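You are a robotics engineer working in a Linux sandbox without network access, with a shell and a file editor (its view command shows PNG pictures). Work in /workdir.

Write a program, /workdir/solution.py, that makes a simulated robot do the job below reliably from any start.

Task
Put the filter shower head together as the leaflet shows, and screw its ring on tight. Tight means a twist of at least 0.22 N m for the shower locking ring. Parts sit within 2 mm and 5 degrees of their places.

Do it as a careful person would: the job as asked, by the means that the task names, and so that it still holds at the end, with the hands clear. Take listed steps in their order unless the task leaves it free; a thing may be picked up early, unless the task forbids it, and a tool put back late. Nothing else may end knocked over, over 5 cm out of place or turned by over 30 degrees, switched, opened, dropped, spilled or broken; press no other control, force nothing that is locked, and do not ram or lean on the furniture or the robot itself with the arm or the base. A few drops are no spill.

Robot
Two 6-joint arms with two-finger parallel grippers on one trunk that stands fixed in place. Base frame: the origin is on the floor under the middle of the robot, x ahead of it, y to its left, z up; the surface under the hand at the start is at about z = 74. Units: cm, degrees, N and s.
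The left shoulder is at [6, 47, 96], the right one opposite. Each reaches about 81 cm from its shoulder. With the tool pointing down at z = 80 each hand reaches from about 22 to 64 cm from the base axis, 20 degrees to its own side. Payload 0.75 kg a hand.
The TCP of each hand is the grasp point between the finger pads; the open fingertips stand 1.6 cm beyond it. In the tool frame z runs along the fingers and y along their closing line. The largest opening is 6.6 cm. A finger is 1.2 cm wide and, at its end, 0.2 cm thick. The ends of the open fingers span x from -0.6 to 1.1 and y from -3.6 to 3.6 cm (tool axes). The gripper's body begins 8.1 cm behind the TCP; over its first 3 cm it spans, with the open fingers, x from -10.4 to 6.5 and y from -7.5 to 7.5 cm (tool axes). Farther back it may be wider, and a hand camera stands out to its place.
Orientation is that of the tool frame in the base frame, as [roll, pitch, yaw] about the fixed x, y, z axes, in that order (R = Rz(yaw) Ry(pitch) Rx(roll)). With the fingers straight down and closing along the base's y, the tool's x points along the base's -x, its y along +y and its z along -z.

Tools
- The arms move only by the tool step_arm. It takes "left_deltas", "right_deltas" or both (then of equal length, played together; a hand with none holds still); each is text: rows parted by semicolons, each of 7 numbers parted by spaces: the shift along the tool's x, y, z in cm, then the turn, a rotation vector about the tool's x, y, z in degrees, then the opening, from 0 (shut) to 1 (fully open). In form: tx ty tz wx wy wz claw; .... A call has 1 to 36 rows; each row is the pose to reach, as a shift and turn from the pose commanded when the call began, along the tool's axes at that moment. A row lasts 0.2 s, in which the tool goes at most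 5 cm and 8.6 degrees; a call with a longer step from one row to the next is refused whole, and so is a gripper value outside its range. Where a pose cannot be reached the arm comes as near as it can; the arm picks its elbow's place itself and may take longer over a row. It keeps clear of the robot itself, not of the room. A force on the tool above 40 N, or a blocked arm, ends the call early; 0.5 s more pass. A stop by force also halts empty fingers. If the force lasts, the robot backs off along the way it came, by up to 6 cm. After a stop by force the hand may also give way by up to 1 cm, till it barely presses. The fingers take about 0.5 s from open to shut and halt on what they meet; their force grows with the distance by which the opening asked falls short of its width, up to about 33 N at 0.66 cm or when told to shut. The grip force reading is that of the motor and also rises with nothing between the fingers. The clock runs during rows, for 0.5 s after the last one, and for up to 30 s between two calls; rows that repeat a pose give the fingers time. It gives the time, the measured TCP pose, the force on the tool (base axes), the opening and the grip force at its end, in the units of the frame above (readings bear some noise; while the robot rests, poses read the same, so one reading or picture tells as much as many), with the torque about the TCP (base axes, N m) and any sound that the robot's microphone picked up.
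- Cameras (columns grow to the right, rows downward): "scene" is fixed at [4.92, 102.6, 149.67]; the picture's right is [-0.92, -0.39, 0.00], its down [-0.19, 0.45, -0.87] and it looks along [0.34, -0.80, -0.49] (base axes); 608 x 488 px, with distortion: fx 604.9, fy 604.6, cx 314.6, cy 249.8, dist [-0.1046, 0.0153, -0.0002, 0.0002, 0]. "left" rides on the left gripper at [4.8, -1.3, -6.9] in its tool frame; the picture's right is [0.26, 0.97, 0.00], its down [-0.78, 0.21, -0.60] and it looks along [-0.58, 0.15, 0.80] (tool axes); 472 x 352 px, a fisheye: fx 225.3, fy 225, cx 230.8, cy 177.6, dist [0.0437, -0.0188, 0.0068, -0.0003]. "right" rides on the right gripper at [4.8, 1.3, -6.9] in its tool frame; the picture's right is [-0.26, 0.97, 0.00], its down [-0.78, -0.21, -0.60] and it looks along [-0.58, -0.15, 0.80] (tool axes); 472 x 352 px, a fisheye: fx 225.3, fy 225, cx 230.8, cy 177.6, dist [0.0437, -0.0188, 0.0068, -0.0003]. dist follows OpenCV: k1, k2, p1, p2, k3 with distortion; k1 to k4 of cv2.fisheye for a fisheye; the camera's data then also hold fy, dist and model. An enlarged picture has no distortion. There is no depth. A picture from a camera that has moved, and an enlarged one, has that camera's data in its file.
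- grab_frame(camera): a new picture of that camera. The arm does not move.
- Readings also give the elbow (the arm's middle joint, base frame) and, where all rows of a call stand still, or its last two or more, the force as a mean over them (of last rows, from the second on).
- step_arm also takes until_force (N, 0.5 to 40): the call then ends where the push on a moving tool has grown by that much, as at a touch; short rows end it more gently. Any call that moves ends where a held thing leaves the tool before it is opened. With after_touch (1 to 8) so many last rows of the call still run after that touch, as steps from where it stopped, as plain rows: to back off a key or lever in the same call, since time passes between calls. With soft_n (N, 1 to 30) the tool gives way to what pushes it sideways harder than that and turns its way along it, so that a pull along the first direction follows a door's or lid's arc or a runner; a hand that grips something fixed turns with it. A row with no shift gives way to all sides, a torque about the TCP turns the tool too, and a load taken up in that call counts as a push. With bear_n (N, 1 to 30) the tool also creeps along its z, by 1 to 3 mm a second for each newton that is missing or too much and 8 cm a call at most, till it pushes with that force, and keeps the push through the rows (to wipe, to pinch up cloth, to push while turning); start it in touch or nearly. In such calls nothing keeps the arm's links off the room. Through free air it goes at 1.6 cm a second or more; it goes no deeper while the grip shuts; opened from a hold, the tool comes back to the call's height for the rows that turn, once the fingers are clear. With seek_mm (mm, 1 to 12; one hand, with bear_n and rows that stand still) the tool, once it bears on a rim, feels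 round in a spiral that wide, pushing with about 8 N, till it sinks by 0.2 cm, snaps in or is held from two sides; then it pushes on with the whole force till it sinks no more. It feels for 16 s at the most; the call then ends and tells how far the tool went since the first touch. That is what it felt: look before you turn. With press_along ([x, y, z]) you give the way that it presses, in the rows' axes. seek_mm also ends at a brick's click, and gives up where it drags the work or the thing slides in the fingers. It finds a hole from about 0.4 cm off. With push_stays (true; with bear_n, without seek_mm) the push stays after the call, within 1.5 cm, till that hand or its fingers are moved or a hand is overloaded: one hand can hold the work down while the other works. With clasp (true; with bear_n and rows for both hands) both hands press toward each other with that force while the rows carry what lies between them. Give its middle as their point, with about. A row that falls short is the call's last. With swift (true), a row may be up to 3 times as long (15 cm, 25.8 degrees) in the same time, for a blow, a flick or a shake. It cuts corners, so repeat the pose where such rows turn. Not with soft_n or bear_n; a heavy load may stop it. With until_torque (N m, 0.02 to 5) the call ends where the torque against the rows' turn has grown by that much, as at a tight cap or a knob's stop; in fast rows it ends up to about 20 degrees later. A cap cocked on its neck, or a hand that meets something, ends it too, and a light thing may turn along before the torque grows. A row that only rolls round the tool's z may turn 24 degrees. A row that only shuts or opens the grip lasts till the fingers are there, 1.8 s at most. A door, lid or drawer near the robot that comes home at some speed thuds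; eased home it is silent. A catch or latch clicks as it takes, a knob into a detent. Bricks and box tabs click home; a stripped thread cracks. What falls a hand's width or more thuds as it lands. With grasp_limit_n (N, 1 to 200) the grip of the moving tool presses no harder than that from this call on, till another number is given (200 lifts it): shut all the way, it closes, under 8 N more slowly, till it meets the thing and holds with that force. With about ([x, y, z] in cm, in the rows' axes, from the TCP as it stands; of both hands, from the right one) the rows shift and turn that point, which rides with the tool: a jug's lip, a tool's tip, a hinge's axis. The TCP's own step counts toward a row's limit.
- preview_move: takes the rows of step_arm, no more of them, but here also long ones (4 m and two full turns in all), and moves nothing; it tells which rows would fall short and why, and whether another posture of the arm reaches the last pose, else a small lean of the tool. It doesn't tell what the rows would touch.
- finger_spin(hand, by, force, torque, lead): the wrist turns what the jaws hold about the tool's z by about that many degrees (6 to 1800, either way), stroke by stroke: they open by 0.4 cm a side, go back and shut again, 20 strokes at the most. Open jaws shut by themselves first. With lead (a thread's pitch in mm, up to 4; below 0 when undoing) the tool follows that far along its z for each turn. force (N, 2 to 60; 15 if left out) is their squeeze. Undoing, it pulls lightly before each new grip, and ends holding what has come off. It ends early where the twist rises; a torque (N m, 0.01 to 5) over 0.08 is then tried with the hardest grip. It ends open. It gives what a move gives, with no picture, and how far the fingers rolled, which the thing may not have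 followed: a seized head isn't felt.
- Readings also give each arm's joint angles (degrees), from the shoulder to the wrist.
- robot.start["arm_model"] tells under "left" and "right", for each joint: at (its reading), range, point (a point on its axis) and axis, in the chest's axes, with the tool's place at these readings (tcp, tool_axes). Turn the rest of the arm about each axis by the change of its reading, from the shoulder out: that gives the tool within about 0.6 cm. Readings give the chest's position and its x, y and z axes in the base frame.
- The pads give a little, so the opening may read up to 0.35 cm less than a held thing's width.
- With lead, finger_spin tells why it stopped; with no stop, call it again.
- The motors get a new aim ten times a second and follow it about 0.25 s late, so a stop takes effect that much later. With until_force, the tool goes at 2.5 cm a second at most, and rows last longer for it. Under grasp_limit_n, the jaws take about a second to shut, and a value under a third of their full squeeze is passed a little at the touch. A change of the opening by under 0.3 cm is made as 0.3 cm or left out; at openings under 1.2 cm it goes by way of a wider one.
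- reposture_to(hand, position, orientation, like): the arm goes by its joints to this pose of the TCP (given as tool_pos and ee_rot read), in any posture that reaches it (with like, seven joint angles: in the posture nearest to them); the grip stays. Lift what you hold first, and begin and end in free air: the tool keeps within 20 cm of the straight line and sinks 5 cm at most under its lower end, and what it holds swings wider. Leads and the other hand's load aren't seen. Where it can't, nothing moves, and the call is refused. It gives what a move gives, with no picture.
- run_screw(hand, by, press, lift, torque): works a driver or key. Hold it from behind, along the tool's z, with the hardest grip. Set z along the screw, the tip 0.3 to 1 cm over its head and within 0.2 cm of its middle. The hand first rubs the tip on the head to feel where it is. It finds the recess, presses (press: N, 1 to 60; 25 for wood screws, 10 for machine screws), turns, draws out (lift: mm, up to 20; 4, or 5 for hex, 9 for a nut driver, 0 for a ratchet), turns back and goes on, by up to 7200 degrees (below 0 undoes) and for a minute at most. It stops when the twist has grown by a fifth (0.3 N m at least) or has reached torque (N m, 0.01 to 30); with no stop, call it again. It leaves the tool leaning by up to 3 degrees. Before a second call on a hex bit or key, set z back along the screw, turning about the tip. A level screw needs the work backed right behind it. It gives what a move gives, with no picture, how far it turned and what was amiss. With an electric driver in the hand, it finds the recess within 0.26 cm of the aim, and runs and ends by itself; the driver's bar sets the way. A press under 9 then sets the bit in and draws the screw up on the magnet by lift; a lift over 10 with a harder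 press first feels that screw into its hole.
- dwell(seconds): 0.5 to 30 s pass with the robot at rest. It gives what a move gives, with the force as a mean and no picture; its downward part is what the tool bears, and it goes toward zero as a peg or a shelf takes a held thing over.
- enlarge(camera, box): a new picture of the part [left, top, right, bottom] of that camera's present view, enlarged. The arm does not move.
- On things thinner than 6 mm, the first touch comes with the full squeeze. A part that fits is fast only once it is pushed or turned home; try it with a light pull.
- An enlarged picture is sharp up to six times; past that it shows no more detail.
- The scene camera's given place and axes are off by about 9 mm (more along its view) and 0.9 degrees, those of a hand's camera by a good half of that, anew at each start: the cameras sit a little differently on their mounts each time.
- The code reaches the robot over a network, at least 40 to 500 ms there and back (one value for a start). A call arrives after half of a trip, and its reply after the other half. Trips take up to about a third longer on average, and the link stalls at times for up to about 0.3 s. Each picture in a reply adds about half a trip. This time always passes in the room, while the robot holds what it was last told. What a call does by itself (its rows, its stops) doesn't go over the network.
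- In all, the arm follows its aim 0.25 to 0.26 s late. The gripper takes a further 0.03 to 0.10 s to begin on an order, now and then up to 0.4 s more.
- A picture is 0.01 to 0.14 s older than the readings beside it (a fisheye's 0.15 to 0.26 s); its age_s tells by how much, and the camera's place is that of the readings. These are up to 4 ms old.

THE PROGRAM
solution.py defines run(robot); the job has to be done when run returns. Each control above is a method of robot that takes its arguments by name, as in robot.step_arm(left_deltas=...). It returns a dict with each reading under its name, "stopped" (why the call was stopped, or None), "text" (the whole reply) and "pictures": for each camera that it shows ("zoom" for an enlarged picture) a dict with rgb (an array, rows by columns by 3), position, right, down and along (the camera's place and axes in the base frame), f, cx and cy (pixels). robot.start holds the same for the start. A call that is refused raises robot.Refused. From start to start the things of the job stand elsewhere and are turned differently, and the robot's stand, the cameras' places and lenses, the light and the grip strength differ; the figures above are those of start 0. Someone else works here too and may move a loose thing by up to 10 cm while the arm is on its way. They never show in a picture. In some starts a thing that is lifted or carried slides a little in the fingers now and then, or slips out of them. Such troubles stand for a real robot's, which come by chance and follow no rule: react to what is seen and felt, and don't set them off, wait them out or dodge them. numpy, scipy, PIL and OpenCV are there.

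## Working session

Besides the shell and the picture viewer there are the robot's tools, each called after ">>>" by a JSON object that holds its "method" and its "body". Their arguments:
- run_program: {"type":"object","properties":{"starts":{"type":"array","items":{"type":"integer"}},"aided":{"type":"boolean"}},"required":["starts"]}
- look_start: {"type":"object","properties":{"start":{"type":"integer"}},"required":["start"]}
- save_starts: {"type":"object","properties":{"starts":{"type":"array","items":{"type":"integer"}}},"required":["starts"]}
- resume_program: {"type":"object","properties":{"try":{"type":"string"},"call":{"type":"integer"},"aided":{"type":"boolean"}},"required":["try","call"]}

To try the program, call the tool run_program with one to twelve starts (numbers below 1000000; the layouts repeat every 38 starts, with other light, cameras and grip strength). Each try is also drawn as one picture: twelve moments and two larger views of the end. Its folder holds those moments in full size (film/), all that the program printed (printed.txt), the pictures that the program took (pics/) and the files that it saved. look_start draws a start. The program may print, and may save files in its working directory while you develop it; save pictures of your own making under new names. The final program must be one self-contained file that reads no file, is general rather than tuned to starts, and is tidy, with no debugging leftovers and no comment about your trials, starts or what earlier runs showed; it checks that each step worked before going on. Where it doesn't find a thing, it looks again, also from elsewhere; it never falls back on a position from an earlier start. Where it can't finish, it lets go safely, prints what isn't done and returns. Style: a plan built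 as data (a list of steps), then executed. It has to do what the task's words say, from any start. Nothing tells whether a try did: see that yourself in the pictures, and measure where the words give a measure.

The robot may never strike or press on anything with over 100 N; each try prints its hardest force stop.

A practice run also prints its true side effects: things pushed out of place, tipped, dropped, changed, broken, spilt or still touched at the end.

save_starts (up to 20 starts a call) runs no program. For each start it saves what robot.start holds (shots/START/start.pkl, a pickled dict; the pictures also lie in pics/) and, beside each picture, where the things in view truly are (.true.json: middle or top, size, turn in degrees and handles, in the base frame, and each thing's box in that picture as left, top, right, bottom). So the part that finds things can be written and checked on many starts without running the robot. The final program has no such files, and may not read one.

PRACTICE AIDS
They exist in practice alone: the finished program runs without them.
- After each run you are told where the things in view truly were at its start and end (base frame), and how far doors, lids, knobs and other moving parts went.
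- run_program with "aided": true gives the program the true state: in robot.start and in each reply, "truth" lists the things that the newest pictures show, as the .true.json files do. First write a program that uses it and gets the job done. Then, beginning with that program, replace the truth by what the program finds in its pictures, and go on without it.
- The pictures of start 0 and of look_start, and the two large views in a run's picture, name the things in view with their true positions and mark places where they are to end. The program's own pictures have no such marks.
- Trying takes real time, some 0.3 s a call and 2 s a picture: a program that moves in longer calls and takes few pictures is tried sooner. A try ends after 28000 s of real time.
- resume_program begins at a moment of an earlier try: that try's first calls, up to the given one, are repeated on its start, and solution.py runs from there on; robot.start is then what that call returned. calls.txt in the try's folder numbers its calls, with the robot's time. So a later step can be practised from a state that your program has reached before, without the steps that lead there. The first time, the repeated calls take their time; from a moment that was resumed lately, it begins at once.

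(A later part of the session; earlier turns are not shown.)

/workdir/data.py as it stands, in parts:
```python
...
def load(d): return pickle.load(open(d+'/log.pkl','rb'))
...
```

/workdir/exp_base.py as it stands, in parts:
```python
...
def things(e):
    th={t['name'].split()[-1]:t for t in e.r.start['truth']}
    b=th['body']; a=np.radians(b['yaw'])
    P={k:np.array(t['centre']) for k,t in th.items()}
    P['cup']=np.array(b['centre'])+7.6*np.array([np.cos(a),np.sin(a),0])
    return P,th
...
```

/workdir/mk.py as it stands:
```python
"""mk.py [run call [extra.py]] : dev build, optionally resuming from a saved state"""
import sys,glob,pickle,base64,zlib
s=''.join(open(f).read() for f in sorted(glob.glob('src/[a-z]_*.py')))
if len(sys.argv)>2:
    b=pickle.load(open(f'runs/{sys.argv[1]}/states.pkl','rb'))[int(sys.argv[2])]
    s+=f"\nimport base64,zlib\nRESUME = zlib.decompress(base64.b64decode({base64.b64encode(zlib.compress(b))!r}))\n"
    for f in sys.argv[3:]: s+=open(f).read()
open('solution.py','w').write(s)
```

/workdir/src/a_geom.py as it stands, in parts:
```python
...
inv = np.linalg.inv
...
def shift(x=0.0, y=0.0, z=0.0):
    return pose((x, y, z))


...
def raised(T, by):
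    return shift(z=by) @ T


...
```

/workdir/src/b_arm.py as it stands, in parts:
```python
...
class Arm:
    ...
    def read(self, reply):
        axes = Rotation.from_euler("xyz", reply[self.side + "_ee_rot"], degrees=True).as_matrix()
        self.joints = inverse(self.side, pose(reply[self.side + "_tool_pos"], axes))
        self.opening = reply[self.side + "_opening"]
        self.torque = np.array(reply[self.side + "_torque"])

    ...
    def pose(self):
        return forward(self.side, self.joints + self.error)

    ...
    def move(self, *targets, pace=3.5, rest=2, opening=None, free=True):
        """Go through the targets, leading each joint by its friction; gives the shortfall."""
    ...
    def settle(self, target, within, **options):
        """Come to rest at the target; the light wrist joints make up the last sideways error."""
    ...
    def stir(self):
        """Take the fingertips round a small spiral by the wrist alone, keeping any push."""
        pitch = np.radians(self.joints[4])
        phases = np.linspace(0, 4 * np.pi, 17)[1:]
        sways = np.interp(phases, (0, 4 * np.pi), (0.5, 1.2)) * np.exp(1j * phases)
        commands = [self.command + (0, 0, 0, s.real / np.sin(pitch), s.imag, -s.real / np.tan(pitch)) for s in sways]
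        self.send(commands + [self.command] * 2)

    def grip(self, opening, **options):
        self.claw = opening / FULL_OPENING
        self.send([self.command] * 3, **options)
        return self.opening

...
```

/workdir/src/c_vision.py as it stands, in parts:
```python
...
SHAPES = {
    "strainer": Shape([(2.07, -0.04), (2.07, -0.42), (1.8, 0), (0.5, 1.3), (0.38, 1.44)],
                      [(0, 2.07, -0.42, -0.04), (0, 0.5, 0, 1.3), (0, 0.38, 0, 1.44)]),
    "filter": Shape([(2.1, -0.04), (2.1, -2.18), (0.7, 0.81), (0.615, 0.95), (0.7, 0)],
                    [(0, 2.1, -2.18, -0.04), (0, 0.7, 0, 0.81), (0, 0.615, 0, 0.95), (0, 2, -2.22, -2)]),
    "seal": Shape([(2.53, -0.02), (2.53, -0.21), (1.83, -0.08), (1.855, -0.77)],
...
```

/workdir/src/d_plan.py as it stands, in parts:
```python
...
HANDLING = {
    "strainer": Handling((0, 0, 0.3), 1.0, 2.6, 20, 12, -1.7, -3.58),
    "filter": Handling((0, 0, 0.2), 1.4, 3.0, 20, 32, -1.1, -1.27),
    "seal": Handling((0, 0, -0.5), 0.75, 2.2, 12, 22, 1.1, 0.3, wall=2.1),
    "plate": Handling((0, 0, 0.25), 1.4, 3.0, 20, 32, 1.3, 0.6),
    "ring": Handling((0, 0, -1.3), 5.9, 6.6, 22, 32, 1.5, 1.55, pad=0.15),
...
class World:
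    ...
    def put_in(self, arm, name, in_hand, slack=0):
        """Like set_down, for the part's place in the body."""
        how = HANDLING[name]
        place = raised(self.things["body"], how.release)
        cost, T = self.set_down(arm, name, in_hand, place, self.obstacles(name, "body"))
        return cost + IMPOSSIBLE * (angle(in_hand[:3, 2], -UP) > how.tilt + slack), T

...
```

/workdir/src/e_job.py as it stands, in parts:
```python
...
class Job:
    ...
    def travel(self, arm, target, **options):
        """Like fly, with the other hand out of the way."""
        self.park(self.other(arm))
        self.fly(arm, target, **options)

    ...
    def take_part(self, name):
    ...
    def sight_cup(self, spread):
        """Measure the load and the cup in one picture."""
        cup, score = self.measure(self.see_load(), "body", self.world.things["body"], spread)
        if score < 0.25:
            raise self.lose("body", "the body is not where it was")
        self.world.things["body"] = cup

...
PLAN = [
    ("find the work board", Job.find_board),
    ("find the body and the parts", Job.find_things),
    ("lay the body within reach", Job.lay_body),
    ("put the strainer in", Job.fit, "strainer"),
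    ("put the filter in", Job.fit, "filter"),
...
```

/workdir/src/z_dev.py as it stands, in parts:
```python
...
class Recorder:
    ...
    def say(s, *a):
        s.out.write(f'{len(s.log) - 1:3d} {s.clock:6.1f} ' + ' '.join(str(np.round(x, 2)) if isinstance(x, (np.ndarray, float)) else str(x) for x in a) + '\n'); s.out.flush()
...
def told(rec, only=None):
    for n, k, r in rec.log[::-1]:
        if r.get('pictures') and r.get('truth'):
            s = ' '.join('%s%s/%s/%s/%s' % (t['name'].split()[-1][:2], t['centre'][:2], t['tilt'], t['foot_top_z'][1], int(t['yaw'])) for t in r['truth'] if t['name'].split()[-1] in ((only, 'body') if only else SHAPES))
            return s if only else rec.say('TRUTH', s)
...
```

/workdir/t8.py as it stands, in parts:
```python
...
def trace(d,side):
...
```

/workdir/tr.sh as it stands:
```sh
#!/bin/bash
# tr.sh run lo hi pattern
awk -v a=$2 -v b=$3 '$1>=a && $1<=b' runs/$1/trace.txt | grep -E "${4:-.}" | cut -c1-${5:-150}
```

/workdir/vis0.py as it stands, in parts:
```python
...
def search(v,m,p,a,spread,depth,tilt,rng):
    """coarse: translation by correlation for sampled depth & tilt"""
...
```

```bash
cd /workdir && cat > t37.py <<'EOF'
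import glob,re,sys
name=sys.argv[1]
for d in sorted(glob.glob('runs/02[1-9]_*')+glob.glob('runs/03*')):
    try: L=open(d+'/trace.txt').read().split('\n')
    except: continue
    for i,l in enumerate(L):
        if ' LOW ' in l:
            blk=L[i:i+16]
            al=[x for x in blk if 'ALIGN' in x]
            if not al or ('ALIGN '+name) not in al[0]: continue
            out=[d[5:], l.split()[0], re.search(r'ALIGN \w+ (\[.*?\] \S+)',al[0]).group(1)]
            for x in blk[1:]:
                if 'OPENED' in x: out.append(x.split(']/')[-1]); break
                if 'TROUBLE' in x: out.append(x); break
                if 'move' in x and 'miss' in x: out.append(re.search(r'miss (\[.*?\])',x).group(1)+x.split(']')[-2].replace(' ','')+']')
                if 'STIR' in x: out.append('STIR')
            print(' '.join(out))
EOF
python3 t37.py ring
```

```text
021_start0 242 [-0.05 -0.01  2.78] 0.11 [-0.19 -0.16 -0.75][1.3,2.4,6.8] STIR [-0.19  0.04 -0.15][-6.4,-11.0,1.0] 0/81.3/-65
021_start13 209 [0.04 0.02 2.81] 0.44 [ 0.03  0.03 -0.02][-1.7,-6.7,3.7] [ 0.05  0.   -0.06][-1.1,-6.4,5.1] 0/81.3/-90
021_start5 158 [-0.14  0.06  3.17] 0.77 [ 0.11  0.02 -0.1 ][-0.8,-2.6,4.7] [ 0.02  0.   -0.11][-7.1,-11.8,2.0] 0/81.3/-58
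022_start11 223 [0.06 0.01 2.64] 0.5 [ 0.11  0.04 -0.01][-9.2,-15.6,1.9] [ 0.15  0.04 -0.09][-7.3,-10.3,3.8] 0/81.3/46
022_start14 192 [-0.07  0.09  2.72] 1.22 [-0.04 -0.07 -0.01][3.8,6.1,6.0] [-0.05 -0.07 -0.16][1.2,1.5,6.2] 0/81.3/-18
022_start15 197 [-0.08  0.04  2.89] 0.34 [ 0.02 -0.   -0.  ][-1.1,-2.7,5.9] [ 0.02 -0.01 -0.07][-1.1,-0.7,8.7] 0/81.3/-70
022_start17 204 [-0.08  0.01  3.06] 0.15 [-0.06 -0.03 -0.21][1.3,2.3,4.3] [ 0.06 -0.05 -0.01][1.8,4.9,5.9] 0/81.3/72
023_start1 167 [0.01 0.02 2.89] 0.34 [-0.19  0.42 -0.94][-5.2,8.8,3.0] STIR 170  247.0 TROUBLE the ring does not go in
023_start1 180 [-0.02 -0.05  2.88] 0.77 [-0.03  0.04 -0.19][4.1,-5.7,3.8] [ 0.03 -0.01 -0.04][-3.4,3.9,5.7] 0/81.3/-102
023_start10 152 [-0.    0.02  3.07] 0.35 [ 0.06 -0.06 -0.05][1.6,3.8,4.6] [0.11 0.04 0.  ][-7.1,-10.4,1.2] 0/81.3/-80
023_start16 155 [ 0.   -0.    3.06] 0.46 [ 0.04 -0.01 -0.18][0.9,2.5,3.5] [0.06 0.07 0.  ][-7.1,-14.0,2.7] 0/81.3/-90
023_start4 204 [-0.05  0.06  2.72] 0.59 [-0.25 -0.29 -0.74][2.1,1.4,10.6] STIR [ 0.01 -0.12  0.08][-7.5,-15.5,0.1] 0/81.3/-7
023_start6 186 [-0.01  0.1   2.74] 0.69 [-0.14 -0.21 -0.71][3.0,4.6,6.5] STIR [ 0.03  0.01 -0.27][-9.9,-12.4,2.3] 0/81.3/-78
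023_start8 185 [0.02 0.01 2.64] 0.4 [-0.03  0.14 -0.13][3.0,-3.2,5.1] [-0.07  0.15 -0.19][8.8,-13.6,9.5] 19/82.6/-119
023_start8 214 [0.18 0.2  3.07] 1.21 [-0.15  0.21 -0.75][0.8,-0.6,6.6] STIR [ 0.09 -0.01 -0.18][-3.4,6.8,-4.9] 0/81.3/-120
023_start9 165 [0.09 0.07 2.59] 0.73 [-0.06 -0.01 -0.17][-5.8,9.3,2.3] [-0.1   0.06 -0.22][-6.6,11.2,2.6] 0/81.3/-17
024_start12 190 [ 0.05 -0.05  2.87] 0.44 [-0.1  -0.12 -0.93][0.8,1.1,10.3] STIR [-0.16 -0.02 -0.16][-2.3,-5.7,2.8] 0/81.3/-84
024_start19 170 [-0.07  0.02  3.2 ] 0.16 [-0.03  0.02 -0.19][1.9,3.3,3.3] [ 0.02 -0.02 -0.15][-11.4,-18.2,1.0] 0/81.3/155
024_start2 142 [-0.01  0.06  2.64] 0.07 [-0.11 -0.19 -0.61][3.6,4.8,5.2] STIR [-0.05 -0.12 -0.21][4.5,7.3,4.0] 0/81.3/-80
024_start38 209 [0.16 0.   2.96] 0.52 [-0.05  0.04 -0.07][0.3,1.8,4.1] [-0.1  -0.02 -0.13][4.4,5.0,9.3] 0/81.3/-69
024_start41 183 [-0.07  0.07  3.08] 0.37 [-0.08 -0.11 -0.37][2.9,3.6,5.7] [-0.06 -0.08 -0.2 ][3.2,3.2,4.3] 0/81.3/-87
024_start45 198 [ 0.01 -0.03  2.92] 0.33 [0.   0.03 0.11][0.8,-0.8,5.5] [-0.03  0.01 -0.05][-5.5,-6.2,7.3] 0/81.3/-94
024_start51 211 [ 0.2  -0.03  3.18] 0.37 [-0.03  0.04  0.12][1.5,4.5,4.7] [-0.01  0.06  0.15][-10.4,-24.2,3.9] 0/81.3/-93
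024_start56 154 [-0.   -0.13  2.75] 0.21 [-0.08 -0.04 -0.1 ][1.0,2.6,3.8] [-0.05 -0.05 -0.13][1.8,1.2,5.7] 0/81.3/-78
025_start40 236 [-0.01  0.02  2.75] 0.5 [ 0.   -0.05  0.03][1.1,-0.1,6.8] [ 0.   -0.05 -0.14][6.2,11.2,-2.6] 0/81.3/-74
025_start44 295 [-0.05 -0.11  3.04] 0.52 [ 0.07  0.04 -0.24][-0.5,-1.2,4.0] [ 0.06  0.09 -0.2 ][-1.6,-0.3,3.6] 0/81.3/-47
025_start48 197 [-0.1   0.02  2.59] 0.76 [-0.19 -0.41 -0.79][1.4,3.3,8.2] STIR [-0.23 -0.28 -0.24][5.6,8.7,3.8] 0/81.3/-83
025_start57 296 [-0.12  0.05  3.09] 0.75 [-0.27 -0.25 -0.81][0.7,2.5,9.1] STIR [-0.21 -0.04 -0.38][-10.4,-17.1,3.3] 180/77.1/128
025_start57 342 [-0.02 -0.08  2.84] 1.79 [ 0.07 -0.28  0.06][-4.4,6.7,2.1] [-0.03  0.01 -0.13][3.4,-3.7,2.3] 180/82.3/44
```

```bash
cd /workdir && cat big.py shw.py; python3 big.py 025_start57 297 302; ls runs/025_start57/film
```

```text
from dev import *
import sys
# big.py run pic pic ... : large crops round the fitted thing
d='runs/'+sys.argv[1]; st,log=load(d); N=notes(d); ims=[]; lab=[]
for p in map(int,sys.argv[2:]):
    ks=[k for i,kind,k in N if kind=='fit' and k['pic']==p]; k=ks[0]; v=view_of(log,k); size=640; T=k['T']
    c=v.pixels(T[:3,3]); h=3.7*v.f/((T[:3,3]-v.eye)@v.camera[:3,2]); s=size/2/h; M=np.array([[s,0,size/2-s*c[0]],[0,s,size/2-s*c[1]]])
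    im=cv2.warpAffine(v.rgb,M,(size,size),flags=cv2.INTER_CUBIC)
    for k,col in zip(ks,[(0,255,255),(0,255,0),(255,255,0)]):
        v=view_of(log,k)
        for u in v.pixels(v.outline(Shape(*k['shape']),k['T'],60)[0])*s+M[:,2]: cv2.circle(im,(int(u[0]*16),int(u[1]*16)),18,col,-1,cv2.LINE_AA,4)
    ims.append(im); lab.append(str(p)+' '+' '.join('%s %.2f'%(k['name'],k['q']) for k in ks))
sheet(ims,'pics/m.png',2 if len(ims)<5 else 3,1 if len(ims)<5 else .8,lab)
from dev import *
import sys
d=sys.argv[1]; lo,hi=(int(sys.argv[2]),int(sys.argv[3])) if len(sys.argv)>3 else (0,9999)
st,log=load(d); P={}
for i,kind,k in notes(d):
    if kind=='fit' and lo<=k['pic']<=hi: P.setdefault(k['pic'],[]).append(k)
ims=[];lab=[]
for i,(n,kw,r) in enumerate(log):
    if n!='enlarge' or not lo<=i<=hi: continue
    im=r['pictures']['zoom']['rgb'].copy(); l=str(i)
    for k,c in zip(P.get(i,[]),[(255,0,255),(0,255,0),(255,255,0)]*9):
        v=view_of(log,k); pts,_=v.outline(Shape(*k['shape']),k['T'],48); l+=' %s %.2f'%(k['name'],k['q'])
        for u in v.pixels(pts): cv2.circle(im,(int(u[0]*16),int(u[1]*16)),14,c,-1,cv2.LINE_AA,4)
    ims.append(im); lab.append(l)
n=len(ims); cols=3 if n<=6 else 4 if n<=16 else 5 if n<=25 else 6
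sheet(ims,'pics/m.png',cols,min(1,3.2/cols),lab)
00_0s.png
01_34s.png
02_85s.png
03_128s.png
04_181s.png
05_286s.png
06_394s.png
07_608s.png
08_715s.png
09_836s.png
10_1030s.png
11_1158s.pngTraceback (most recent call last):
  File "/workdir/big.py", line 6, in <module>
    ks=[k for i,kind,k in N if kind=='fit' and k['pic']==p]; k=ks[0]; v=view_of(log,k); size=640; T=k['T']
                                                               ~~^^^
IndexError: list index out of range
```

```bash
cd /workdir && python3 shw.py runs/025_start57 297 311
```

```text
(no output)
```

View /workdir/pics/m.png

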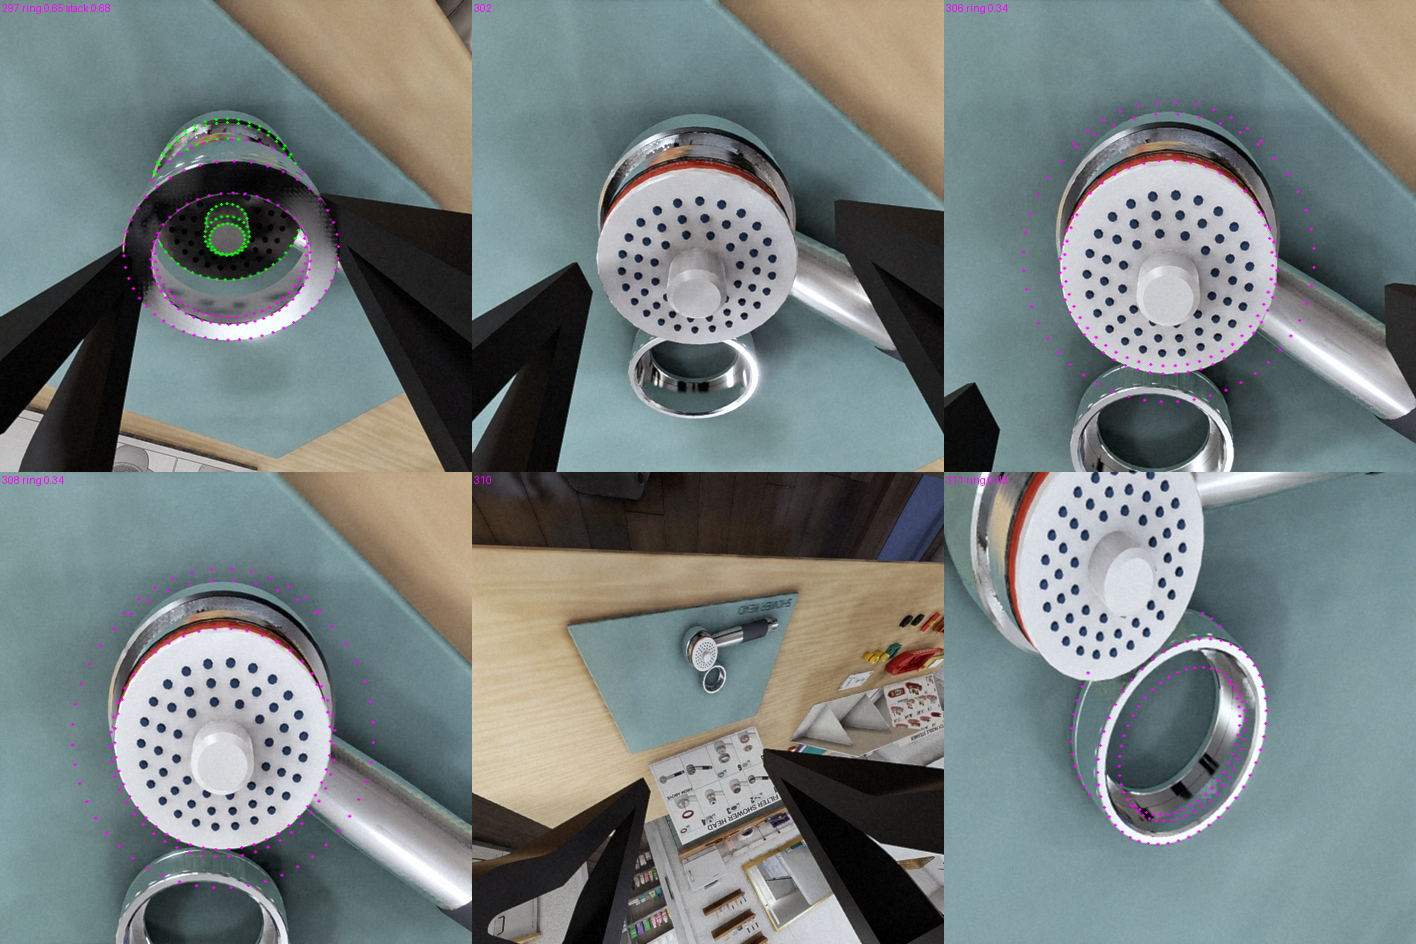

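```bash
cd /workdir && cat xs4.py ed.py st.py dev.py; python3 - <<'EOF'
import pickle,glob
for d in sorted(glob.glob('runs/024_*')+glob.glob('runs/025_*')):
    t=open(d+'/trace.txt').read().split('\n')
    print(d,[l.split()[-1] for l in t if 'DONE put the locking' in l], [l for l in t if 'choose ring' in l][-1:])
EOF
```

```text
def again(job, name):
    w = job.world
    for _ in range(2):
        if done.count(name) >= 2: return
        job.fit(name)
        done.append(name)
        w.things[name] = raised(w.things['body'], w.seated.pop(name))
done = []
for n in ("seal", "plate"):
    i = [p[2:] for p in PLAN].index((n,)); PLAN.insert(i, ('again ' + n, again, n))
TRIES = 8
def sub(f,a,b):
    s=open(f).read(); assert s.count(a)==1,(f,a,s.count(a)); open(f,'w').write(s.replace(a,b))
def between(f,a,b,new):
    s=open(f).read(); i=s.index(a); j=s.index(b,i); open(f,'w').write(s[:i]+new+s[j:])
A,B,C,D,E,Z=['/workdir/src/'+x for x in ('a_geom.py','b_arm.py','c_vision.py','d_plan.py','e_job.py','z_dev.py')]
from dev import *
def job_at(run,call):
    S=pickle.load(open(f'runs/{run}/states.pkl','rb')); s=pickle.loads(S[call])
    job=Job.__new__(Job); job.robot=None
    job.arms=[Arm.__new__(Arm),Arm.__new__(Arm)]; job.left,job.right=job.arms
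    for a,d in zip(job.arms,s['arms']): vars(a).update(d,robot=None)
    job.world=World(*job.arms); vars(job.world).update(s['world']); vars(job).update(s['job']); job.load=None; job.holder=None
    return job
import glob,pickle
for _f in sorted(glob.glob('/workdir/src/[a-y]_*.py')): exec(open(_f).read())
from data import load,sheet
np.set_printoptions(suppress=True,linewidth=170,precision=2)
def notes(d): return pickle.load(open(d+'/notes.pkl','rb'))
def draw(v,shape,T,size=360,crop=3.8,im=None):
    P,_=v.outline(shape,T,60); c=v.pixels(T[:3,3]); h=crop*v.f/((T[:3,3]-v.eye)@v.camera[:3,2]); k=size/2/h
    M=np.array([[k,0,size/2-k*c[0]],[0,k,size/2-k*c[1]]])
    im=cv2.warpAffine(v.rgb,M,(size,size),flags=cv2.INTER_CUBIC)
    fr=cv2.warpAffine(v.free,M,(size,size)); im[fr==0]=im[fr==0]//2+np.uint8([0,0,70])
    for u in v.pixels(P)*k+M[:,2]: cv2.circle(im,(int(u[0]*16),int(u[1]*16)),13,(255,0,255),-1,cv2.LINE_AA,4)
    return im
def true_world(s):
    import json
    st=pickle.load(open(f'/workdir/shots/{s}/start.pkl','rb')); th={}
    for f in glob.glob(f'/workdir/shots/{s}/pics/*.true.json'):
        for t in json.load(open(f))['things']: th[t['name'].split()[-1]]=t
    R=type('R',(),{'start':st}); arms=[Arm(R,'left'),Arm(R,'right')]; w=World(*arms)
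    for k,sh in SHAPES.items():
        t=th[k]; T=pose(t['centre'])@shift(z=-(sh.top+sh.foot)/2)
        if k=='body': T=T@turn('z',t['yaw'])@shift(7.6)
        w.things[k]=T
    b=th['board']; w.board=shift(*b['centre'][:2],BOARD_TOP)@turn('z',(b['yaw']+45)%90-45)
    for k in SHAPES:
        if th[k]['tilt']>3:
            l=apply(inv(w.board),w.things[k][:3,3])[:2]; i=np.argmin(BOARD_HALF-abs(l)); d=w.board[:3,i]*np.sign(l[i]); t=np.radians(th[k]['tilt'])
            w.things[k]=stood(w.things[k],UP*np.cos(t)+d*np.sin(t))
    return w,arms,th
def view_of(log,k):
    v=View(log[k['pic']][2]['pictures']['zoom'],k['camera']); v.free=np.unpackbits(k['free']).reshape(v.free.shape); v.cover=[(Shape(*c),T) for c,T in k['cover']]; return v
runs/024_start12 ['176'] ['177  267.6 choose ring right (60, 0)']
runs/024_start19 ['153'] ['154  255.8 choose ring right (75, 0)']
runs/024_start2 ['127'] ['128  191.5 choose ring right (45, 0)']
runs/024_start38 ['188'] ['189  285.4 choose ring right (30, 0)']
runs/024_start41 ['165'] ['166  291.7 choose ring right (45, 0)']
runs/024_start45 ['185'] ['186  254.4 choose ring right (45, 10)']
runs/024_start51 ['196'] ['198  293.9 choose ring right (60, 0)']
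runs/024_start56 ['137'] ['138  197.8 choose ring right (45, 0)']
runs/025_start40 ['223'] ['324  499.1 choose ring left (300, 0)']
runs/025_start44 ['276'] ['277  386.9 choose ring right (15, 0)']
runs/025_start48 ['178'] ['610  792.9 choose ring left (270, 0)']
runs/025_start57 ['336'] ['926 1143.6 choose ring right (225, 30)']
```

```bash
cd /workdir && cat > xs6.py <<'EOF'

def trial(job):
    world = job.world; rec = job.robot
    job.take_part('ring'); load = job.load; arm = load.arm; name = 'ring'
    entry = max([0, *world.seated.values()]) - SHAPES[name].foot - HANDLING[name].release
    def peek(tag):
        keep = load.in_hand, world.things['body']; rec.say('PEEK', tag)
        try: job.sight_cup(0.5)
        except Trouble: rec.say('ALIGN failed', told(rec, 'ring'))
        load.in_hand, world.things['body'] = keep
    first = True
    for off, a, sq in [(0, 0, 22), (0.2, 0, 22), (0.2, 180, 22), (0.2, 90, 22), (0.2, 270, 22), (0.3, 0, 33), (0.3, 180, 33), (0.3, 90, 33), (0.3, 270, 33), (0.35, 0, 22), (0.35, 180, 22)]:
        arm.grip(0, grasp_limit_n=sq); rec.say('CASE', off, a, sq)
        for clearance, spread in ((4.2, 2.5), (2.8, 0.8), (0.3, 0))[0 if first else 1:]:
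            cost, T = world.put_in(arm, name, load.in_hand, slack=6)
            tool = T @ inv(load.in_hand)
            if spread:
                job.travel(arm, raised(tool, entry + clearance), rest=3)
                job.sight_cup(spread)
        first = False
        tool = tool @ shift(off * np.cos(np.radians(a)), off * np.sin(np.radians(a)))
        arm.settle(raised(tool, entry + clearance), 0.06, pace=0.8)
        for depth, pace in ((0.9, 0.15), (entry, 0.3)):
            target = raised(tool, entry - depth)
            m = arm.move(target, pace=pace, free=False)[2]; peek('down')
            if m < -0.5:
                arm.stir(); peek('stirred')
            if arm.pose[2, 3] > target[2, 3] + 0.65: break
        arm.move(raised(arm.pose, 2), pace=0.6, free=False)
        arm.move(raised(tool, entry + 2.8)); job.sight_cup(1.5)
PLAN[:] = [('trial', trial)]
TRIES = 1
EOF
python3 mk.py 024_start12 176 xs6.py
```

```text
(no output)
```

>>> {"method": "resume_program", "body": {"try": "024_start12", "call": 176, "aided": true}}

```text
start 12: the program ran to its end; ended at 497 s after 164 calls; force stops 0; side effects: shower ring is still touched; picture: runs/026_start12/film.png
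truly, at the start (base frame, cm): hand shower body middle [41.4, 6.9, 77.5], turned 3.0 degrees; mesh strainer middle [38.1, -14.4, 76.1], turned 9.0 degrees; bead filter middle [50.1, 23.6, 76.8], turned 58.0 degrees; shower seal middle [50.4, -2.0, 75.6], turned -9.0 degrees; spray plate middle [41.4, -21.3, 75.5], turned -62.0 degrees; shower locking ring middle [33.6, -5.6, 76.2], turned -86.0 degrees; green work board middle [39.6, 2.4, 74.6], turned -86.0 degrees; shower head leaflet middle [70.1, 6.8, 87.3], turned -100.0 degrees
truly, at the end (base frame, cm): hand shower body middle [31.4, 7.9, 77.5], turned -100.0 degrees; mesh strainer middle [30.0, 0.4, 76.7], turned 29.0 degrees; bead filter middle [30.0, 0.4, 77.9], turned 13.0 degrees; shower seal middle [30.0, 0.4, 79.7], turned -13.0 degrees; spray plate middle [29.9, 0.3, 80.6], turned 6.0 degrees; shower locking ring middle [30.0, 0.7, 84.3], turned -86.0 degrees; green work board middle [39.6, 2.4, 74.6], turned -86.0 degrees; boat funnel middle [39.5, 63.5, 76.2], turned -90.0 degrees; shower head leaflet middle [70.1, 6.8, 87.3], turned -100.0 degrees; boat funnel middle [39.5, 69.0, 76.2], turned -90.0 degrees; funnel crown middle [31.5, 71.1, 74.6], turned -90.0 degrees
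```

```bash
cd /workdir; grep -E "CASE|PEEK|ALIGN|fit ring|TROUB|LOW|\] \[-?[0-9.]+, " runs/026_start12/trace.txt | awk '/CASE/{print;next} /fit ring/{q=$5;next} /PEEK/{t=$4;next} /move/{print "      ", $0; next} /ALIGN/{if(t!="")print "   ",t,q,$0; t=""}' | sed -E 's/ q \[[^]]*\]//; s/ +/ /g' | cut -c1-150
```

```text
 7 277.0 move r [34. -5.4 79.8] miss [0.08 0.17 0.26] [-0.7, -1.6, -7.9]
 8 278.3 CASE 0 0 22
 15 288.8 move r [31.1 2.4 81.5] miss [-0.04 0.06 -0.02] [0.2, 1.9, 7.2]
 down 0.69 16 288.8 ALIGN ring [ 0.03 -0. 1.52] 0.09 bo[32.0, 9.9]/1/79.8/-98 ri[30.9, 2.4]/1/81.4/-84
 17 290.8 move r [31.1 2.4 81.3] miss [-0.05 0.06 -0.18] [3.1, 2.8, 11.0]
 down 0.69 18 290.8 ALIGN ring [ 0.03 -0. 1.53] 0.12 bo[32.0, 9.9]/1/79.8/-98 ri[30.9, 2.4]/1/81.4/-84
 19 293.3 move r [31.1 2.4 83.5] miss [0.18 0.1 0.44] [-0.6, -1.6, -8.9]
 22 296.7 CASE 0.2 0 22
 31 310.0 move r [30.7 1.9 81.6] miss [-0.09 0.03 -0.03] [1.0, 2.8, 4.6]
 down 0.68 32 310.0 ALIGN ring [ 0.01 -0.01 1.53] 0.47 bo[31.7, 9.4]/0/79.8/-99 ri[30.6, 1.9]/1/81.5/-84
 33 312.0 move r [30.7 1.9 81.4] miss [-0.1 0.06 -0.04] [1.2, 0.8, 6.7]
 down 0.69 34 312.0 ALIGN ring [ 0.01 -0.02 1.49] 0.18 bo[31.8, 9.3]/0/79.8/-99 ri[30.6, 1.8]/0/81.3/-85
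 35 314.5 move r [30.8 1.8 83.5] miss [0.1 0.16 0.54] [-1.5, -1.4, -8.2]
 38 317.7 CASE 0.2 180 22
 48 332.3 move r [30.7 1.6 81.6] miss [-0.13 -0.34 -0.73] [3.7, 9.3, 13.1]
 down 0.62 49 332.3 ALIGN ring [-0.64 0.09 2.45] 5.31 bo[31.6, 8.8]/0/79.8/-99 ri[30.6, 2.0]/5/82.5/-85
 stirred 0.58 51 337.4 ALIGN ring [-0.59 0.16 2.06] 13.95 bo[31.6, 8.8]/0/79.8/-99 ri[30.6, 1.8]/14/82.8/-85
 52 339.8 move r [30.7 1.6 81.4] miss [-0.08 -0.04 -0.35] [-1.1, -4.1, 6.1]
 down 0.58 53 339.8 ALIGN ring [-0.36 0.08 1.9 ] 11.88 bo[31.6, 8.8]/0/79.8/-99 ri[30.5, 1.6]/12/82.4/-85
 54 342.3 move r [30.8 1.7 83.8] miss [0.11 0.08 0.29] [-2.4, -2.0, -8.9]
 57 345.6 CASE 0.2 90 22
 67 359.9 move r [30.4 1.3 81.6] miss [-0.1 0.15 -0.16] [0.8, 0.0, 6.1]
 down 0.65 68 359.9 ALIGN ring [ 0.03 -0.03 1.86] 0.4 bo[31.6, 8.8]/0/79.8/-99 ri[30.3, 1.3]/1/81.7/-86
 69 362.0 move r [30.4 1.3 81.4] miss [-0.11 0.19 0.04] [2.3, 0.9, 8.9]
 down 0.65 70 362.0 ALIGN ring [-0.02 0.07 1.45] 0.43 bo[31.5, 8.8]/1/79.8/-99 ri[30.3, 1.3]/1/81.4/-86
 71 364.6 move r [30.5 1.1 83.4] miss [0.13 0.25 0.3 ] [-1.7, -1.2, -8.8]
 74 367.8 CASE 0.2 270 22
 79 375.7 move r [30.4 0.4 81.7] miss [ 0.06 -0.09 -0.03] [0.5, 1.9, 4.5]
 down 0.66 80 375.7 ALIGN ring [-0.07 0.08 1.74] 0.27 bo[31.3, 8.1]/0/79.8/-99 ri[30.1, 0.6]/0/81.7/-86
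 81 377.7 move r [30.4 0.4 81.6] miss [ 0.11 -0.06 -0.08] [-0.5, 2.2, 5.0]
 down 0.66 82 377.7 ALIGN ring [-0.03 0.03 1.63] 0.25 bo[31.3, 8.1]/0/79.8/-99 ri[30.1, 0.6]/0/81.6/-86
 83 380.3 move r [30.2 0.4 83.7] miss [0.04 0.11 0.22] [0.5, -1.3, -8.0]
 86 383.5 CASE 0.3 0 33
 92 392.4 move r [30. 0.1 81.6] miss [-0.11 -0.13 -0.48] [2.2, 6.0, 6.9]
 down 0.65 93 392.4 ALIGN ring [ 0.18 -0.07 2.25] 0.35 bo[31.2, 8.0]/0/79.8/-99 ri[30.0, 0.3]/0/82.0/-86
 94 394.9 move r [30. 0.1 81.4] miss [-0.08 -0.08 -0.41] [-0.7, -0.3, 4.4]
 down 0.63 95 394.9 ALIGN ring [ 0.19 -0.07 2.1 ] 0.34 bo[31.2, 8.0]/0/79.8/-99 ri[30.0, 0.3]/0/81.8/-86
 96 397.4 move r [30.1 0.1 83.8] miss [-0.01 -0.01 -0.03] [-0.5, 0.2, -8.2]
 99 400.5 CASE 0.3 180 33
 104 408.1 move r [30.2 0.5 81.6] miss [-0.04 -0.14 -0.81] [-0.4, -2.5, 12.9]
 down 0.66 105 408.1 ALIGN ring [-0.29 0.03 2.67] 0.33 bo[31.2, 7.9]/0/79.8/-100 ri[30.1, 0.7]/0/82.3/-86
 stirred 0.64 107 412.9 ALIGN ring [-0.7 0.03 2.54] 1.44 bo[31.3, 7.9]/0/79.8/-100 ri[30.1, 1.0]/1/82.4/-86
 108 415.4 move r [30.3 0.9 84.4] miss [-0.04 -0.08 0.12] [0.0, -2.1, -8.8]
111 418.6 CASE 0.3 90 33
 116 426.1 move r [29.9 0.3 81.5] miss [-0.06 -0.02 -0.86] [-3.6, -8.2, 14.3]
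 down 0.65 117 426.1 ALIGN ring [ 0.02 -0.33 2.66] 0.5 bo[31.3, 7.9]/0/79.8/-100 ri[29.7, 0.5]/0/82.3/-86
 stirred 0.65 119 431.2 ALIGN ring [-0.22 -0.22 2.41] 1.18 bo[31.3, 8.0]/0/79.8/-99 ri[29.9, 0.7]/1/82.3/-86
 120 433.8 move r [30. 0.5 84.3] miss [-0.02 -0.06 0.04] [1.9, 1.0, -8.9]
123 437.0 CASE 0.3 270 33
 128 444.9 move r [30.4 0.2 81.6] miss [-0.09 -0.04 -0.76] [-5.0, -10.2, 15.0]
 down 0.62 129 444.9 ALIGN ring [0.01 0.32 2.5 ] 0.15 bo[31.3, 8.0]/0/79.8/-99 ri[30.3, 0.4]/0/82.4/-86
 stirred 0.61 131 449.8 ALIGN ring [-0.42 0.38 2.5 ] 0.24 bo[31.3, 8.0]/0/79.8/-100 ri[30.5, 0.8]/0/82.3/-86
 132 452.3 move r [30.7 0.6 84.4] miss [0.06 0.04 0.23] [-0.9, -2.0, -8.7]
135 455.6 CASE 0.35 0 22
 141 464.4 move r [30. -0. 81.5] miss [-0.08 -0.12 -0.25] [0.2, 3.5, 7.2]
 down 0.6 142 464.4 ALIGN ring [ 0.22 -0.1 2.04] 0.71 bo[31.3, 8.0]/0/79.8/-100 ri[29.9, 0.3]/1/81.7/-86
 143 466.6 move r [30. -0. 81.3] miss [-0.09 -0.13 -0.37] [3.4, 5.9, 7.0]
 down 0.62 144 466.6 ALIGN ring [ 0.19 -0.09 1.99] 0.84 bo[31.3, 8.0]/0/79.8/-100 ri[30.0, 0.4]/1/81.7/-86
 145 469.1 move r [30.1 0.1 83.7] miss [0.12 0.17 0.07] [-0.9, -0.8, -9.0]
148 472.4 CASE 0.35 180 22
 153 479.8 move r [30.3 0.6 81.8] miss [-0.16 -0.28 -0.67] [2.9, 3.1, 12.8]
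 down 0.62 154 479.8 ALIGN ring [-0.6 0.14 2.51] 0.78 bo[31.3, 8.0]/0/79.8/-100 ri[30.2, 0.9]/1/82.3/-86
 stirred 0.66 156 484.8 ALIGN ring [-0.93 0.16 2.5 ] 1.3 bo[31.3, 8.0]/0/79.8/-100 ri[30.3, 1.3]/1/82.4/-85
 157 487.3 move r [30.3 0.6 81.6] miss [-0.17 -0.47 -0.81] [-1.5, -3.3, 7.3]
 down 0.65 158 487.3 ALIGN ring [-0.81 0.1 2.56] 1.71 bo[31.3, 8.0]/0/79.8/-100 ri[30.2, 1.2]/1/82.4/-86
 stirred 0.63 160 492.4 ALIGN ring [-0.89 0.02 2.42] 3.75 bo[31.4, 7.9]/0/79.8/-100 ri[30.1, 1.2]/4/82.5/-85
 161 495.0 move r [30.3 1. 84.3] miss [ 0.09 -0.14 0.17] [1.3, 0.2, -7.8]
```

```bash
cd /workdir && grep -n "TROUBLE\|DONE\|stopped" runs/025_start44/trace.txt | cut -c1-200; python3 t37.py seal | cut -c1-150; python3 t37.py plate | cut -c1-150
```

```text
13:  7    8.1 DONE find the work board from call 0
49: 23   17.5 DONE find the body and the parts from call 8
95: 59   74.3 DONE lay the body within reach from call 24
103: 64   84.1 TROUBLE the strainer is not where it was
108: 69   89.7 DONE find the body and the parts from call 67
123: 80  107.8 TROUBLE injected drop
129: 86  114.1 DONE find the body and the parts from call 84
169:110  147.7 DONE put the strainer in from call 87
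190:127  174.2 TROUBLE injected drop
196:133  180.3 DONE find the body and the parts from call 131
242:163  224.3 DONE put the filter in from call 134
258:175  247.4 TROUBLE injected drop
264:181  253.9 DONE find the body and the parts from call 179
274:188  264.6 step_arm stopped in row 3 (right hand): the force on the tool passed its limit at 42 N (the readings are from after the stop); the commanded pose is now the measured one
275:188  264.6 TROUBLE the right arm was stopped: stopped in row 3 (right hand): the force on the tool passed its limit at 42 N (the readings are from after the stop); the commanded pose is now the me
318:215  299.4 DONE put the seal in from call 191
332:226  317.6 TROUBLE injected drop
338:232  324.5 DONE find the body and the parts from call 230
379:258  359.1 DONE put the spray plate on from call 233
394:269  376.0 TROUBLE injected drop
400:275  382.7 DONE find the body and the parts from call 273
445:304  422.4 DONE put the locking ring on from call 276
499:356  548.3 step_arm stopped in row 31 (right hand): the torque grew by the amount asked; the commanded pose is now the measured one
500:356  548.3 ROLL 285.0 stopped in row 31 (right hand): the torque grew by the amount asked; the commanded pose is now the measured one 91.8 [-0.11  0.33 -0.3 ] 5.74 [3.0, 4.0, -0.1]
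529:384  587.1 step_arm stopped in row 3 (right hand): the torque grew by the amount asked; the commanded pose is now the measured one
530:384  587.1 ROLL 285.0 stopped in row 3 (right hand): the torque grew by the amount asked; the commanded pose is now the measured one -132.1 [-0.01  0.14 -0.71] 5.63 [0.1, 0.5, -0.6]
540:392  595.4 DONE screw the ring tight from call 305
549:400  613.3 DONE take the hands clear from call 393
021_start0 158 [-0.04 -0.    1.02] 0.32 0/80.1/51
021_start13 132 [-0.06 -0.06  1.02] 0.51 0/80.1/-119
021_start5 107 [0.06 0.02 1.26] 0.73 0/80.1/-57
022_start11 124 [ 0.09 -0.07  1.03] 0.55 5/80.5/-128
022_start11 152 [ 0.02 -0.11  0.81] 0.46 5/80.6/-131
022_start11 178 [ 0.07 -0.06  1.14] 0.38 0/80.1/-116
022_start14 123 [0.04 0.   0.95] 0.55 0/80.1/165
022_start15 148 [ 0.05 -0.09  1.1 ] 0.7 0/80.1/-79
022_start17 116 [0.01 0.   1.01] 0.23 0/80.1/21
023_start1 106 [ 0.06 -0.04  1.26] 0.94 0/80.1/131
023_start10 108 [-0.04  0.07  0.97] 0.66 0/80.1/-45
023_start16 107 [-0.04  0.03  1.29] 0.12 0/80.1/-160
023_start4 155 [-0.14  0.16  1.05] 0.85 0/80.1/75
023_start6 136 [-0.11  0.01  1.21] 0.26 0/80.1/12
023_start8 134 [-0.04 -0.    1.04] 3.76 0/80.1/150
023_start9 116 [0.01 0.06 1.19] 0.18 0/80.1/-78
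024_start12 124 [-0.2  -0.1   1.01] 1.32 0/80.1/-14
024_start19 119 [-0.14 -0.03  1.24] 0.51 0/80.1/152
024_start2 94 [-0.02  0.07  0.97] 0.46 0/80.1/117
024_start38 155 [ 0.03 -0.08  0.97] 0.42 0/80.1/48
024_start41 133 [-0.01 -0.03  1.34] 1.06 0/80.1/-15
024_start45 136 [-0.05 -0.02  0.83] 0.39 0/80.1/-146
024_start51 146 [-0.07 -0.09  1.34] 0.67 0/80.1/-115
024_start56 103 [-0.03 -0.02  1.15] 0.31 0/80.1/164
025_start40 118 [0.02 0.04 0.75] 0.27 0/80.1/112
025_start44 208 [0.04 0.04 1.23] 0.3 0/80.1/-30
025_start48 109 [ 0.04 -0.08  0.8 ] 1.06 0/80.1/-45
025_start57 185 [ 0.07 -0.02  0.97] 0.35 5/80.6/-46
025_start57 212 [ 0.04 -0.01  0.97] 0.47 0/80.1/-48
021_start0 216 [-0.05 -0.02  1.21] 0.63 0/81.5/145
021_start13 157 [0.2  0.04 1.5 ] 2.79 6/82.0/-129
021_start13 184 [-0.06 -0.13  1.54] 0.71 0/81.5/-129
021_start5 133 [-0.07  0.05  1.65] 0.57 0/81.5/-174
022_start11 199 [ 0.04 -0.04  1.16] 0.32 0/81.5/-91
022_start14 148 [-0.1   0.06  1.53] 0.23 0/81.5/-132
022_start15 174 [0.01 0.04 1.53] 0.63 0/81.5/-96
022_start17 150 [-0.08  0.    1.37] 0.7 0/81.5/-81
023_start1 131 [-0.02  0.01  1.2 ] 0.46 0/81.5/114
023_start10 130 [-0.06  0.01  0.88] 0.41 0/81.5/-131
023_start16 127 [-0.07  0.    1.39] 0.31 0/81.5/-167
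023_start4 180 [-0.07 -0.03  1.62] 0.58 0/81.5/-61
023_start6 160 [ 0.02 -0.01  1.41] 0.6 0/81.5/39
023_start8 162 [0.18 0.05 1.7 ] 0.48 0/81.5/116
023_start9 142 [-0.07  0.12  1.39] 0.73 3/81.8/-80
024_start12 151 [-0.1   0.09  1.52] 1.42 0/81.5/5
024_start19 145 [ 0.12 -0.01  1.13] 0.62 0/81.5/-122
024_start2 119 [ 0.06 -0.04  1.24] 0.35 0/81.5/66
024_start38 180 [ 0.06 -0.04  1.61] 0.29 0/81.5/93
024_start41 157 [-0.04 -0.02  1.31] 0.45 0/81.5/-180
024_start45 162 [0.04 0.01 1.46] 0.6 0/81.5/108
024_start51 170 [ 0.03 -0.05  1.3 ] 1.19 0/81.5/-128
024_start56 129 [ 0.02 -0.09  1.2 ] 0.32 0/81.5/-92
025_start40 190 [-0.16  0.02  1.1 ] 0.09 3/81.8/78
025_start40 215 [ 0.05 -0.06  0.96] 0.59 0/81.5/79
025_start44 251 [0.05 0.02 1.6 ] 0.14 0/81.5/83
025_start48 170 [-0.05  0.02  1.19] 0.09 0/81.5/-130
025_start57 254 [ 0.03 -0.1   0.98] 0.3 0/81.5/-119
```

```bash
cd /workdir && ./tr.sh 025_start44 179 200 . 200;  ./tr.sh 025_start44 340 400 "ROLL|RING|grip|TROUB" 200; python3 shw.py runs/025_start44 180 197
```

```text
179  253.9       move r [ 30. -16. 110.] miss [ 0.03  0.11 -0.15] q [ 55. -15. 105.  -7.  59.  42.] 
181  253.9    fit seal 0.84 [ 42.9  -22.86  74.75] [-0.5  0.5] moved [-0.02 -0.02 -0.05]
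181  253.9 DONE find the body and the parts from call 179
181  253.9 choose seal right (30, 0)
182  258.1       move r [ 42.  -20.8  83.8] miss [ 0.   -0.53  0.12] q [37. 28. 95. -1. 59.  7.] 
183  258.1    fit seal 0.88 [ 42.88 -22.7   74.8 ] [-0.3 -0.1] moved [-0.02  0.16  0.05]
183  258.1 choose seal right (30, 0)
184  260.2       move r [ 42.  -20.7  79.4] miss [ 0.36  0.14 -0.09] q [36. 31. 98.  0. 52.  5.] 
185  260.2    fit seal 0.8 [ 42.93 -22.67  74.81] [ 0.1 -0.1] moved [0.04 0.02 0.01]
185  260.2    calib right [ 0.23  0.11 -0.61  0.22 -1.   -0.18] [ 42.92 -22.67  74.81] [ 0.1 -0.1]
186  261.9       move r [ 42.1 -20.7  78.4] miss [-0.04  0.08  0.13] q [36. 34. 97. -0. 51.  5.] 
187  263.6       move r [ 42.1 -20.7  75.9] miss [ 0.01  0.01 -0.97] q [36. 36. 97. -0. 50.  5.] 
188  264.6 step_arm stopped in row 3 (right hand): the force on the tool passed its limit at 42 N (the readings are from after the stop); the commanded pose is now the measured one
188  264.6 TROUBLE the right arm was stopped: stopped in row 3 (right hand): the force on the tool passed its limit at 42 N (the readings are from after the stop); the commanded pose is now the measur
189  265.8       move r [ 42.1 -20.7  79.9] miss [0.01 0.11 0.21] q [36. 32. 97. -0. 53.  5.] [-2.0, -0.2, -9.4]
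190  267.4       move r [ 42.1 -20.8  87. ] miss [0.08 0.12 0.09] q [36. 25. 93. -1. 64.  5.] 
190  267.4 choose seal right (75, 0)
191  270.3       move r [ 41.  -21.9  83.9] miss [-0.17 -0.21 -0.04] q [ 35.  25.  99.   0.  56. -40.] 
192  270.3    fit seal 0.87 [ 42.87 -22.68  74.75] [-0.2 -0.5] moved [-0.06 -0.01 -0.06]
192  270.3 choose seal right (75, 0)
193  272.7       move r [ 40.9 -22.   79.4] miss [-0.06 -0.07 -0.2 ] q [ 35.  30. 102.  -0.  50. -41.] 
194  272.7    fit seal 0.82 [ 42.95 -22.68  74.81] [ 0.3 -0.1] moved [0.08 0.   0.05]
194  272.7    calib right [ 0.26  0.08 -0.55  0.19 -1.04 -0.14] [ 42.93 -22.68  74.81] [ 0.2 -0. ]
195  274.3       move r [ 41.  -21.9  78.4] miss [0.01 0.12 0.08] q [ 35.  32. 101.   0.  50. -42.] 
196  276.3       move r [ 41.  -21.9  75.9] miss [ 0.02  0.01 -0.24] q [ 35.  34. 101.  -0.  46. -41.] 
197  278.0    grip right 0.0 -> 0.66 16.6
198  279.6       move r [ 41.  -21.9  78.6] miss [0.14 0.01 0.35] q [ 35.  31. 101.  -0.  49. -41.] [1.1, 2.4, -7.6]
199  283.0       move r [35.2 -0.7 86. ] miss [0.09 0.24 0.56] q [58. 46. 59. -1. 78.  4.] 
200  283.0    fit seal 0.77 [36.64 -2.46 84.11] [-0.6  0.9] moved [ 0.06 -0.04 -0.02]
200  283.0    held seal [ 0.33 -2.15  1.34] [0.4 0.3]
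200  283.0    fit stack 0.51 [36.76 -2.6  79.86] [-0.  0.] moved [ 0.08 -0.44  0.2 ]
200  283.0 ALIGN seal [-0.16 -0.09  4.24] 1.08 bo[34.9, 4.7]/0/79.8/-79 se[36.2, -2.6]/1/84.2/-31
343  512.6    grip right 0.0 -> 5.61 20.9
345  521.5 ROLL 285.0 None 144.4 [ 0.01 -0.31  0.1 ] 5.61 [-9.2, -13.5, 7.6]
346  523.7    grip right 6.6 -> 6.6 0.1
351  535.8 RING [36.91 -2.84 80.87] 0.44 in hand [0.29 0.12 4.56] bo[35.1, 4.5]/0/79.8/-80 ri[36.5, -3.0]/0/80.9/179
354  540.5    grip right 0.0 -> 5.83 21.5
356  548.3 ROLL 285.0 stopped in row 31 (right hand): the torque grew by the amount asked; the commanded pose is now the measured one 91.8 [-0.11  0.33 -0.3 ] 5.74 [3.0, 4.0, -0.1]
357  548.3 RING [36.79 -2.77 80.73] 0.24 in hand [-0.06 -0.02  0.3 ] bo[35.1, 4.5]/0/79.8/-80 ri[36.5, -3.0]/0/80.7/-45
358  549.7    grip right 0.0 -> 5.74 19.2
359  550.8 ROLL 1 None 91.6 [-0.3   0.31 -0.07] 5.74 [5.5, 8.1, 1.9]
360  552.0 ROLL 1 None 91.7 [-0.03  0.09  0.18] 5.74 [4.6, 7.8, 0.7]
361  553.1 ROLL 1 None 92.4 [-0.13  0.18  0.3 ] 5.72 [4.3, 7.3, 0.4]
362  554.3 ROLL 1 None 93.3 [ 0.21 -0.03  0.28] 5.72 [-3.0, -2.1, -0.5]
363  555.5 ROLL 1 None 94.4 [ 0.18 -0.08  0.33] 5.72 [-2.8, -2.9, -0.6]
364  556.6 ROLL 1 None 95.3 [ 0.26 -0.08  0.31] 5.72 [-2.9, -2.9, 0.3]
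365  557.8 ROLL 1 None 96.9 [-0.21  0.12  0.23] 5.7 [4.5, 6.1, 0.1]
366  559.0 ROLL 1 None 97.8 [-0.14  0.17  0.27] 5.68 [3.9, 7.5, -0.9]
367  560.1 ROLL 1 None 98.7 [-0.11  0.14  0.28] 5.65 [3.8, 7.5, -0.8]
368  561.3 ROLL 1 None 99.3 [ 0.27 -0.09  0.34] 5.65 [-3.4, -3.0, -2.3]
369  562.4 ROLL 1 None 100.2 [ 0.29 -0.12  0.42] 5.63 [-3.7, -5.4, -2.2]
370  563.6 ROLL 1 None 100.9 [ 0.16 -0.02  0.42] 5.63 [-0.7, 1.0, -1.7]
371  564.7 ROLL 1 None 102.1 [ 0.13 -0.06  0.44] 5.63 [-1.6, 1.4, -1.6]
372  565.9 ROLL 1 None 102.9 [ 0.29 -0.2   0.47] 5.63 [-8.7, -12.3, -2.7]
373  567.1 ROLL 1 None 103.8 [ 0.33 -0.09  0.5 ] 5.63 [-6.3, -7.4, -1.6]
374  569.3    grip right 6.6 -> 6.6 0.0
379  580.1 RING [36.81 -2.86 80.76] 0.32 in hand [ 0.02 -0.21  4.42] bo[35.1, 4.5]/0/79.8/-80 ri[36.4, -3.0]/0/80.7/-51
382  584.8    grip right 0.0 -> 5.68 20.8
384  587.1 ROLL 285.0 stopped in row 3 (right hand): the torque grew by the amount asked; the commanded pose is now the measured one -132.1 [-0.01  0.14 -0.71] 5.63 [0.1, 0.5, -0.6]
385  587.1 RING [36.9  -2.82 80.71] 0.32 in hand [ 0.06 -0.01  0.12] bo[35.1, 4.5]/0/79.8/-79 ri[36.5, -3.0]/0/80.7/-54
386  588.5    grip right 0.0 -> 5.61 20.0
387  589.6 ROLL 1 None -132.3 [ 0.19  0.06 -0.36] 5.61 [-3.7, -5.5, -0.4]
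388  590.8 ROLL 1 None -132.3 [ 0.14  0.15 -0.12] 5.61 [-0.1, -0.6, -0.1]
389  592.0 ROLL 1 None -132.2 [0.06 0.28 0.12] 5.61 [5.9, 8.8, 1.9]
390  593.1 ROLL 1 None -132.0 [0.12 0.24 0.34] 5.61 [5.5, 7.6, 1.1]
391  594.3 ROLL 1 None -131.6 [ 0.28 -0.4   0.5 ] 5.61 [-6.9, -8.9, -1.9]
392  595.4 ROLL 1 None -130.7 [ 0.35 -0.07  0.54] 5.61 [-5.3, -7.3, -0.3]
393  597.2    grip right 6.6 -> 6.6 0.0
396  600.8    grip left 3.74 -> 3.74 0.2
```

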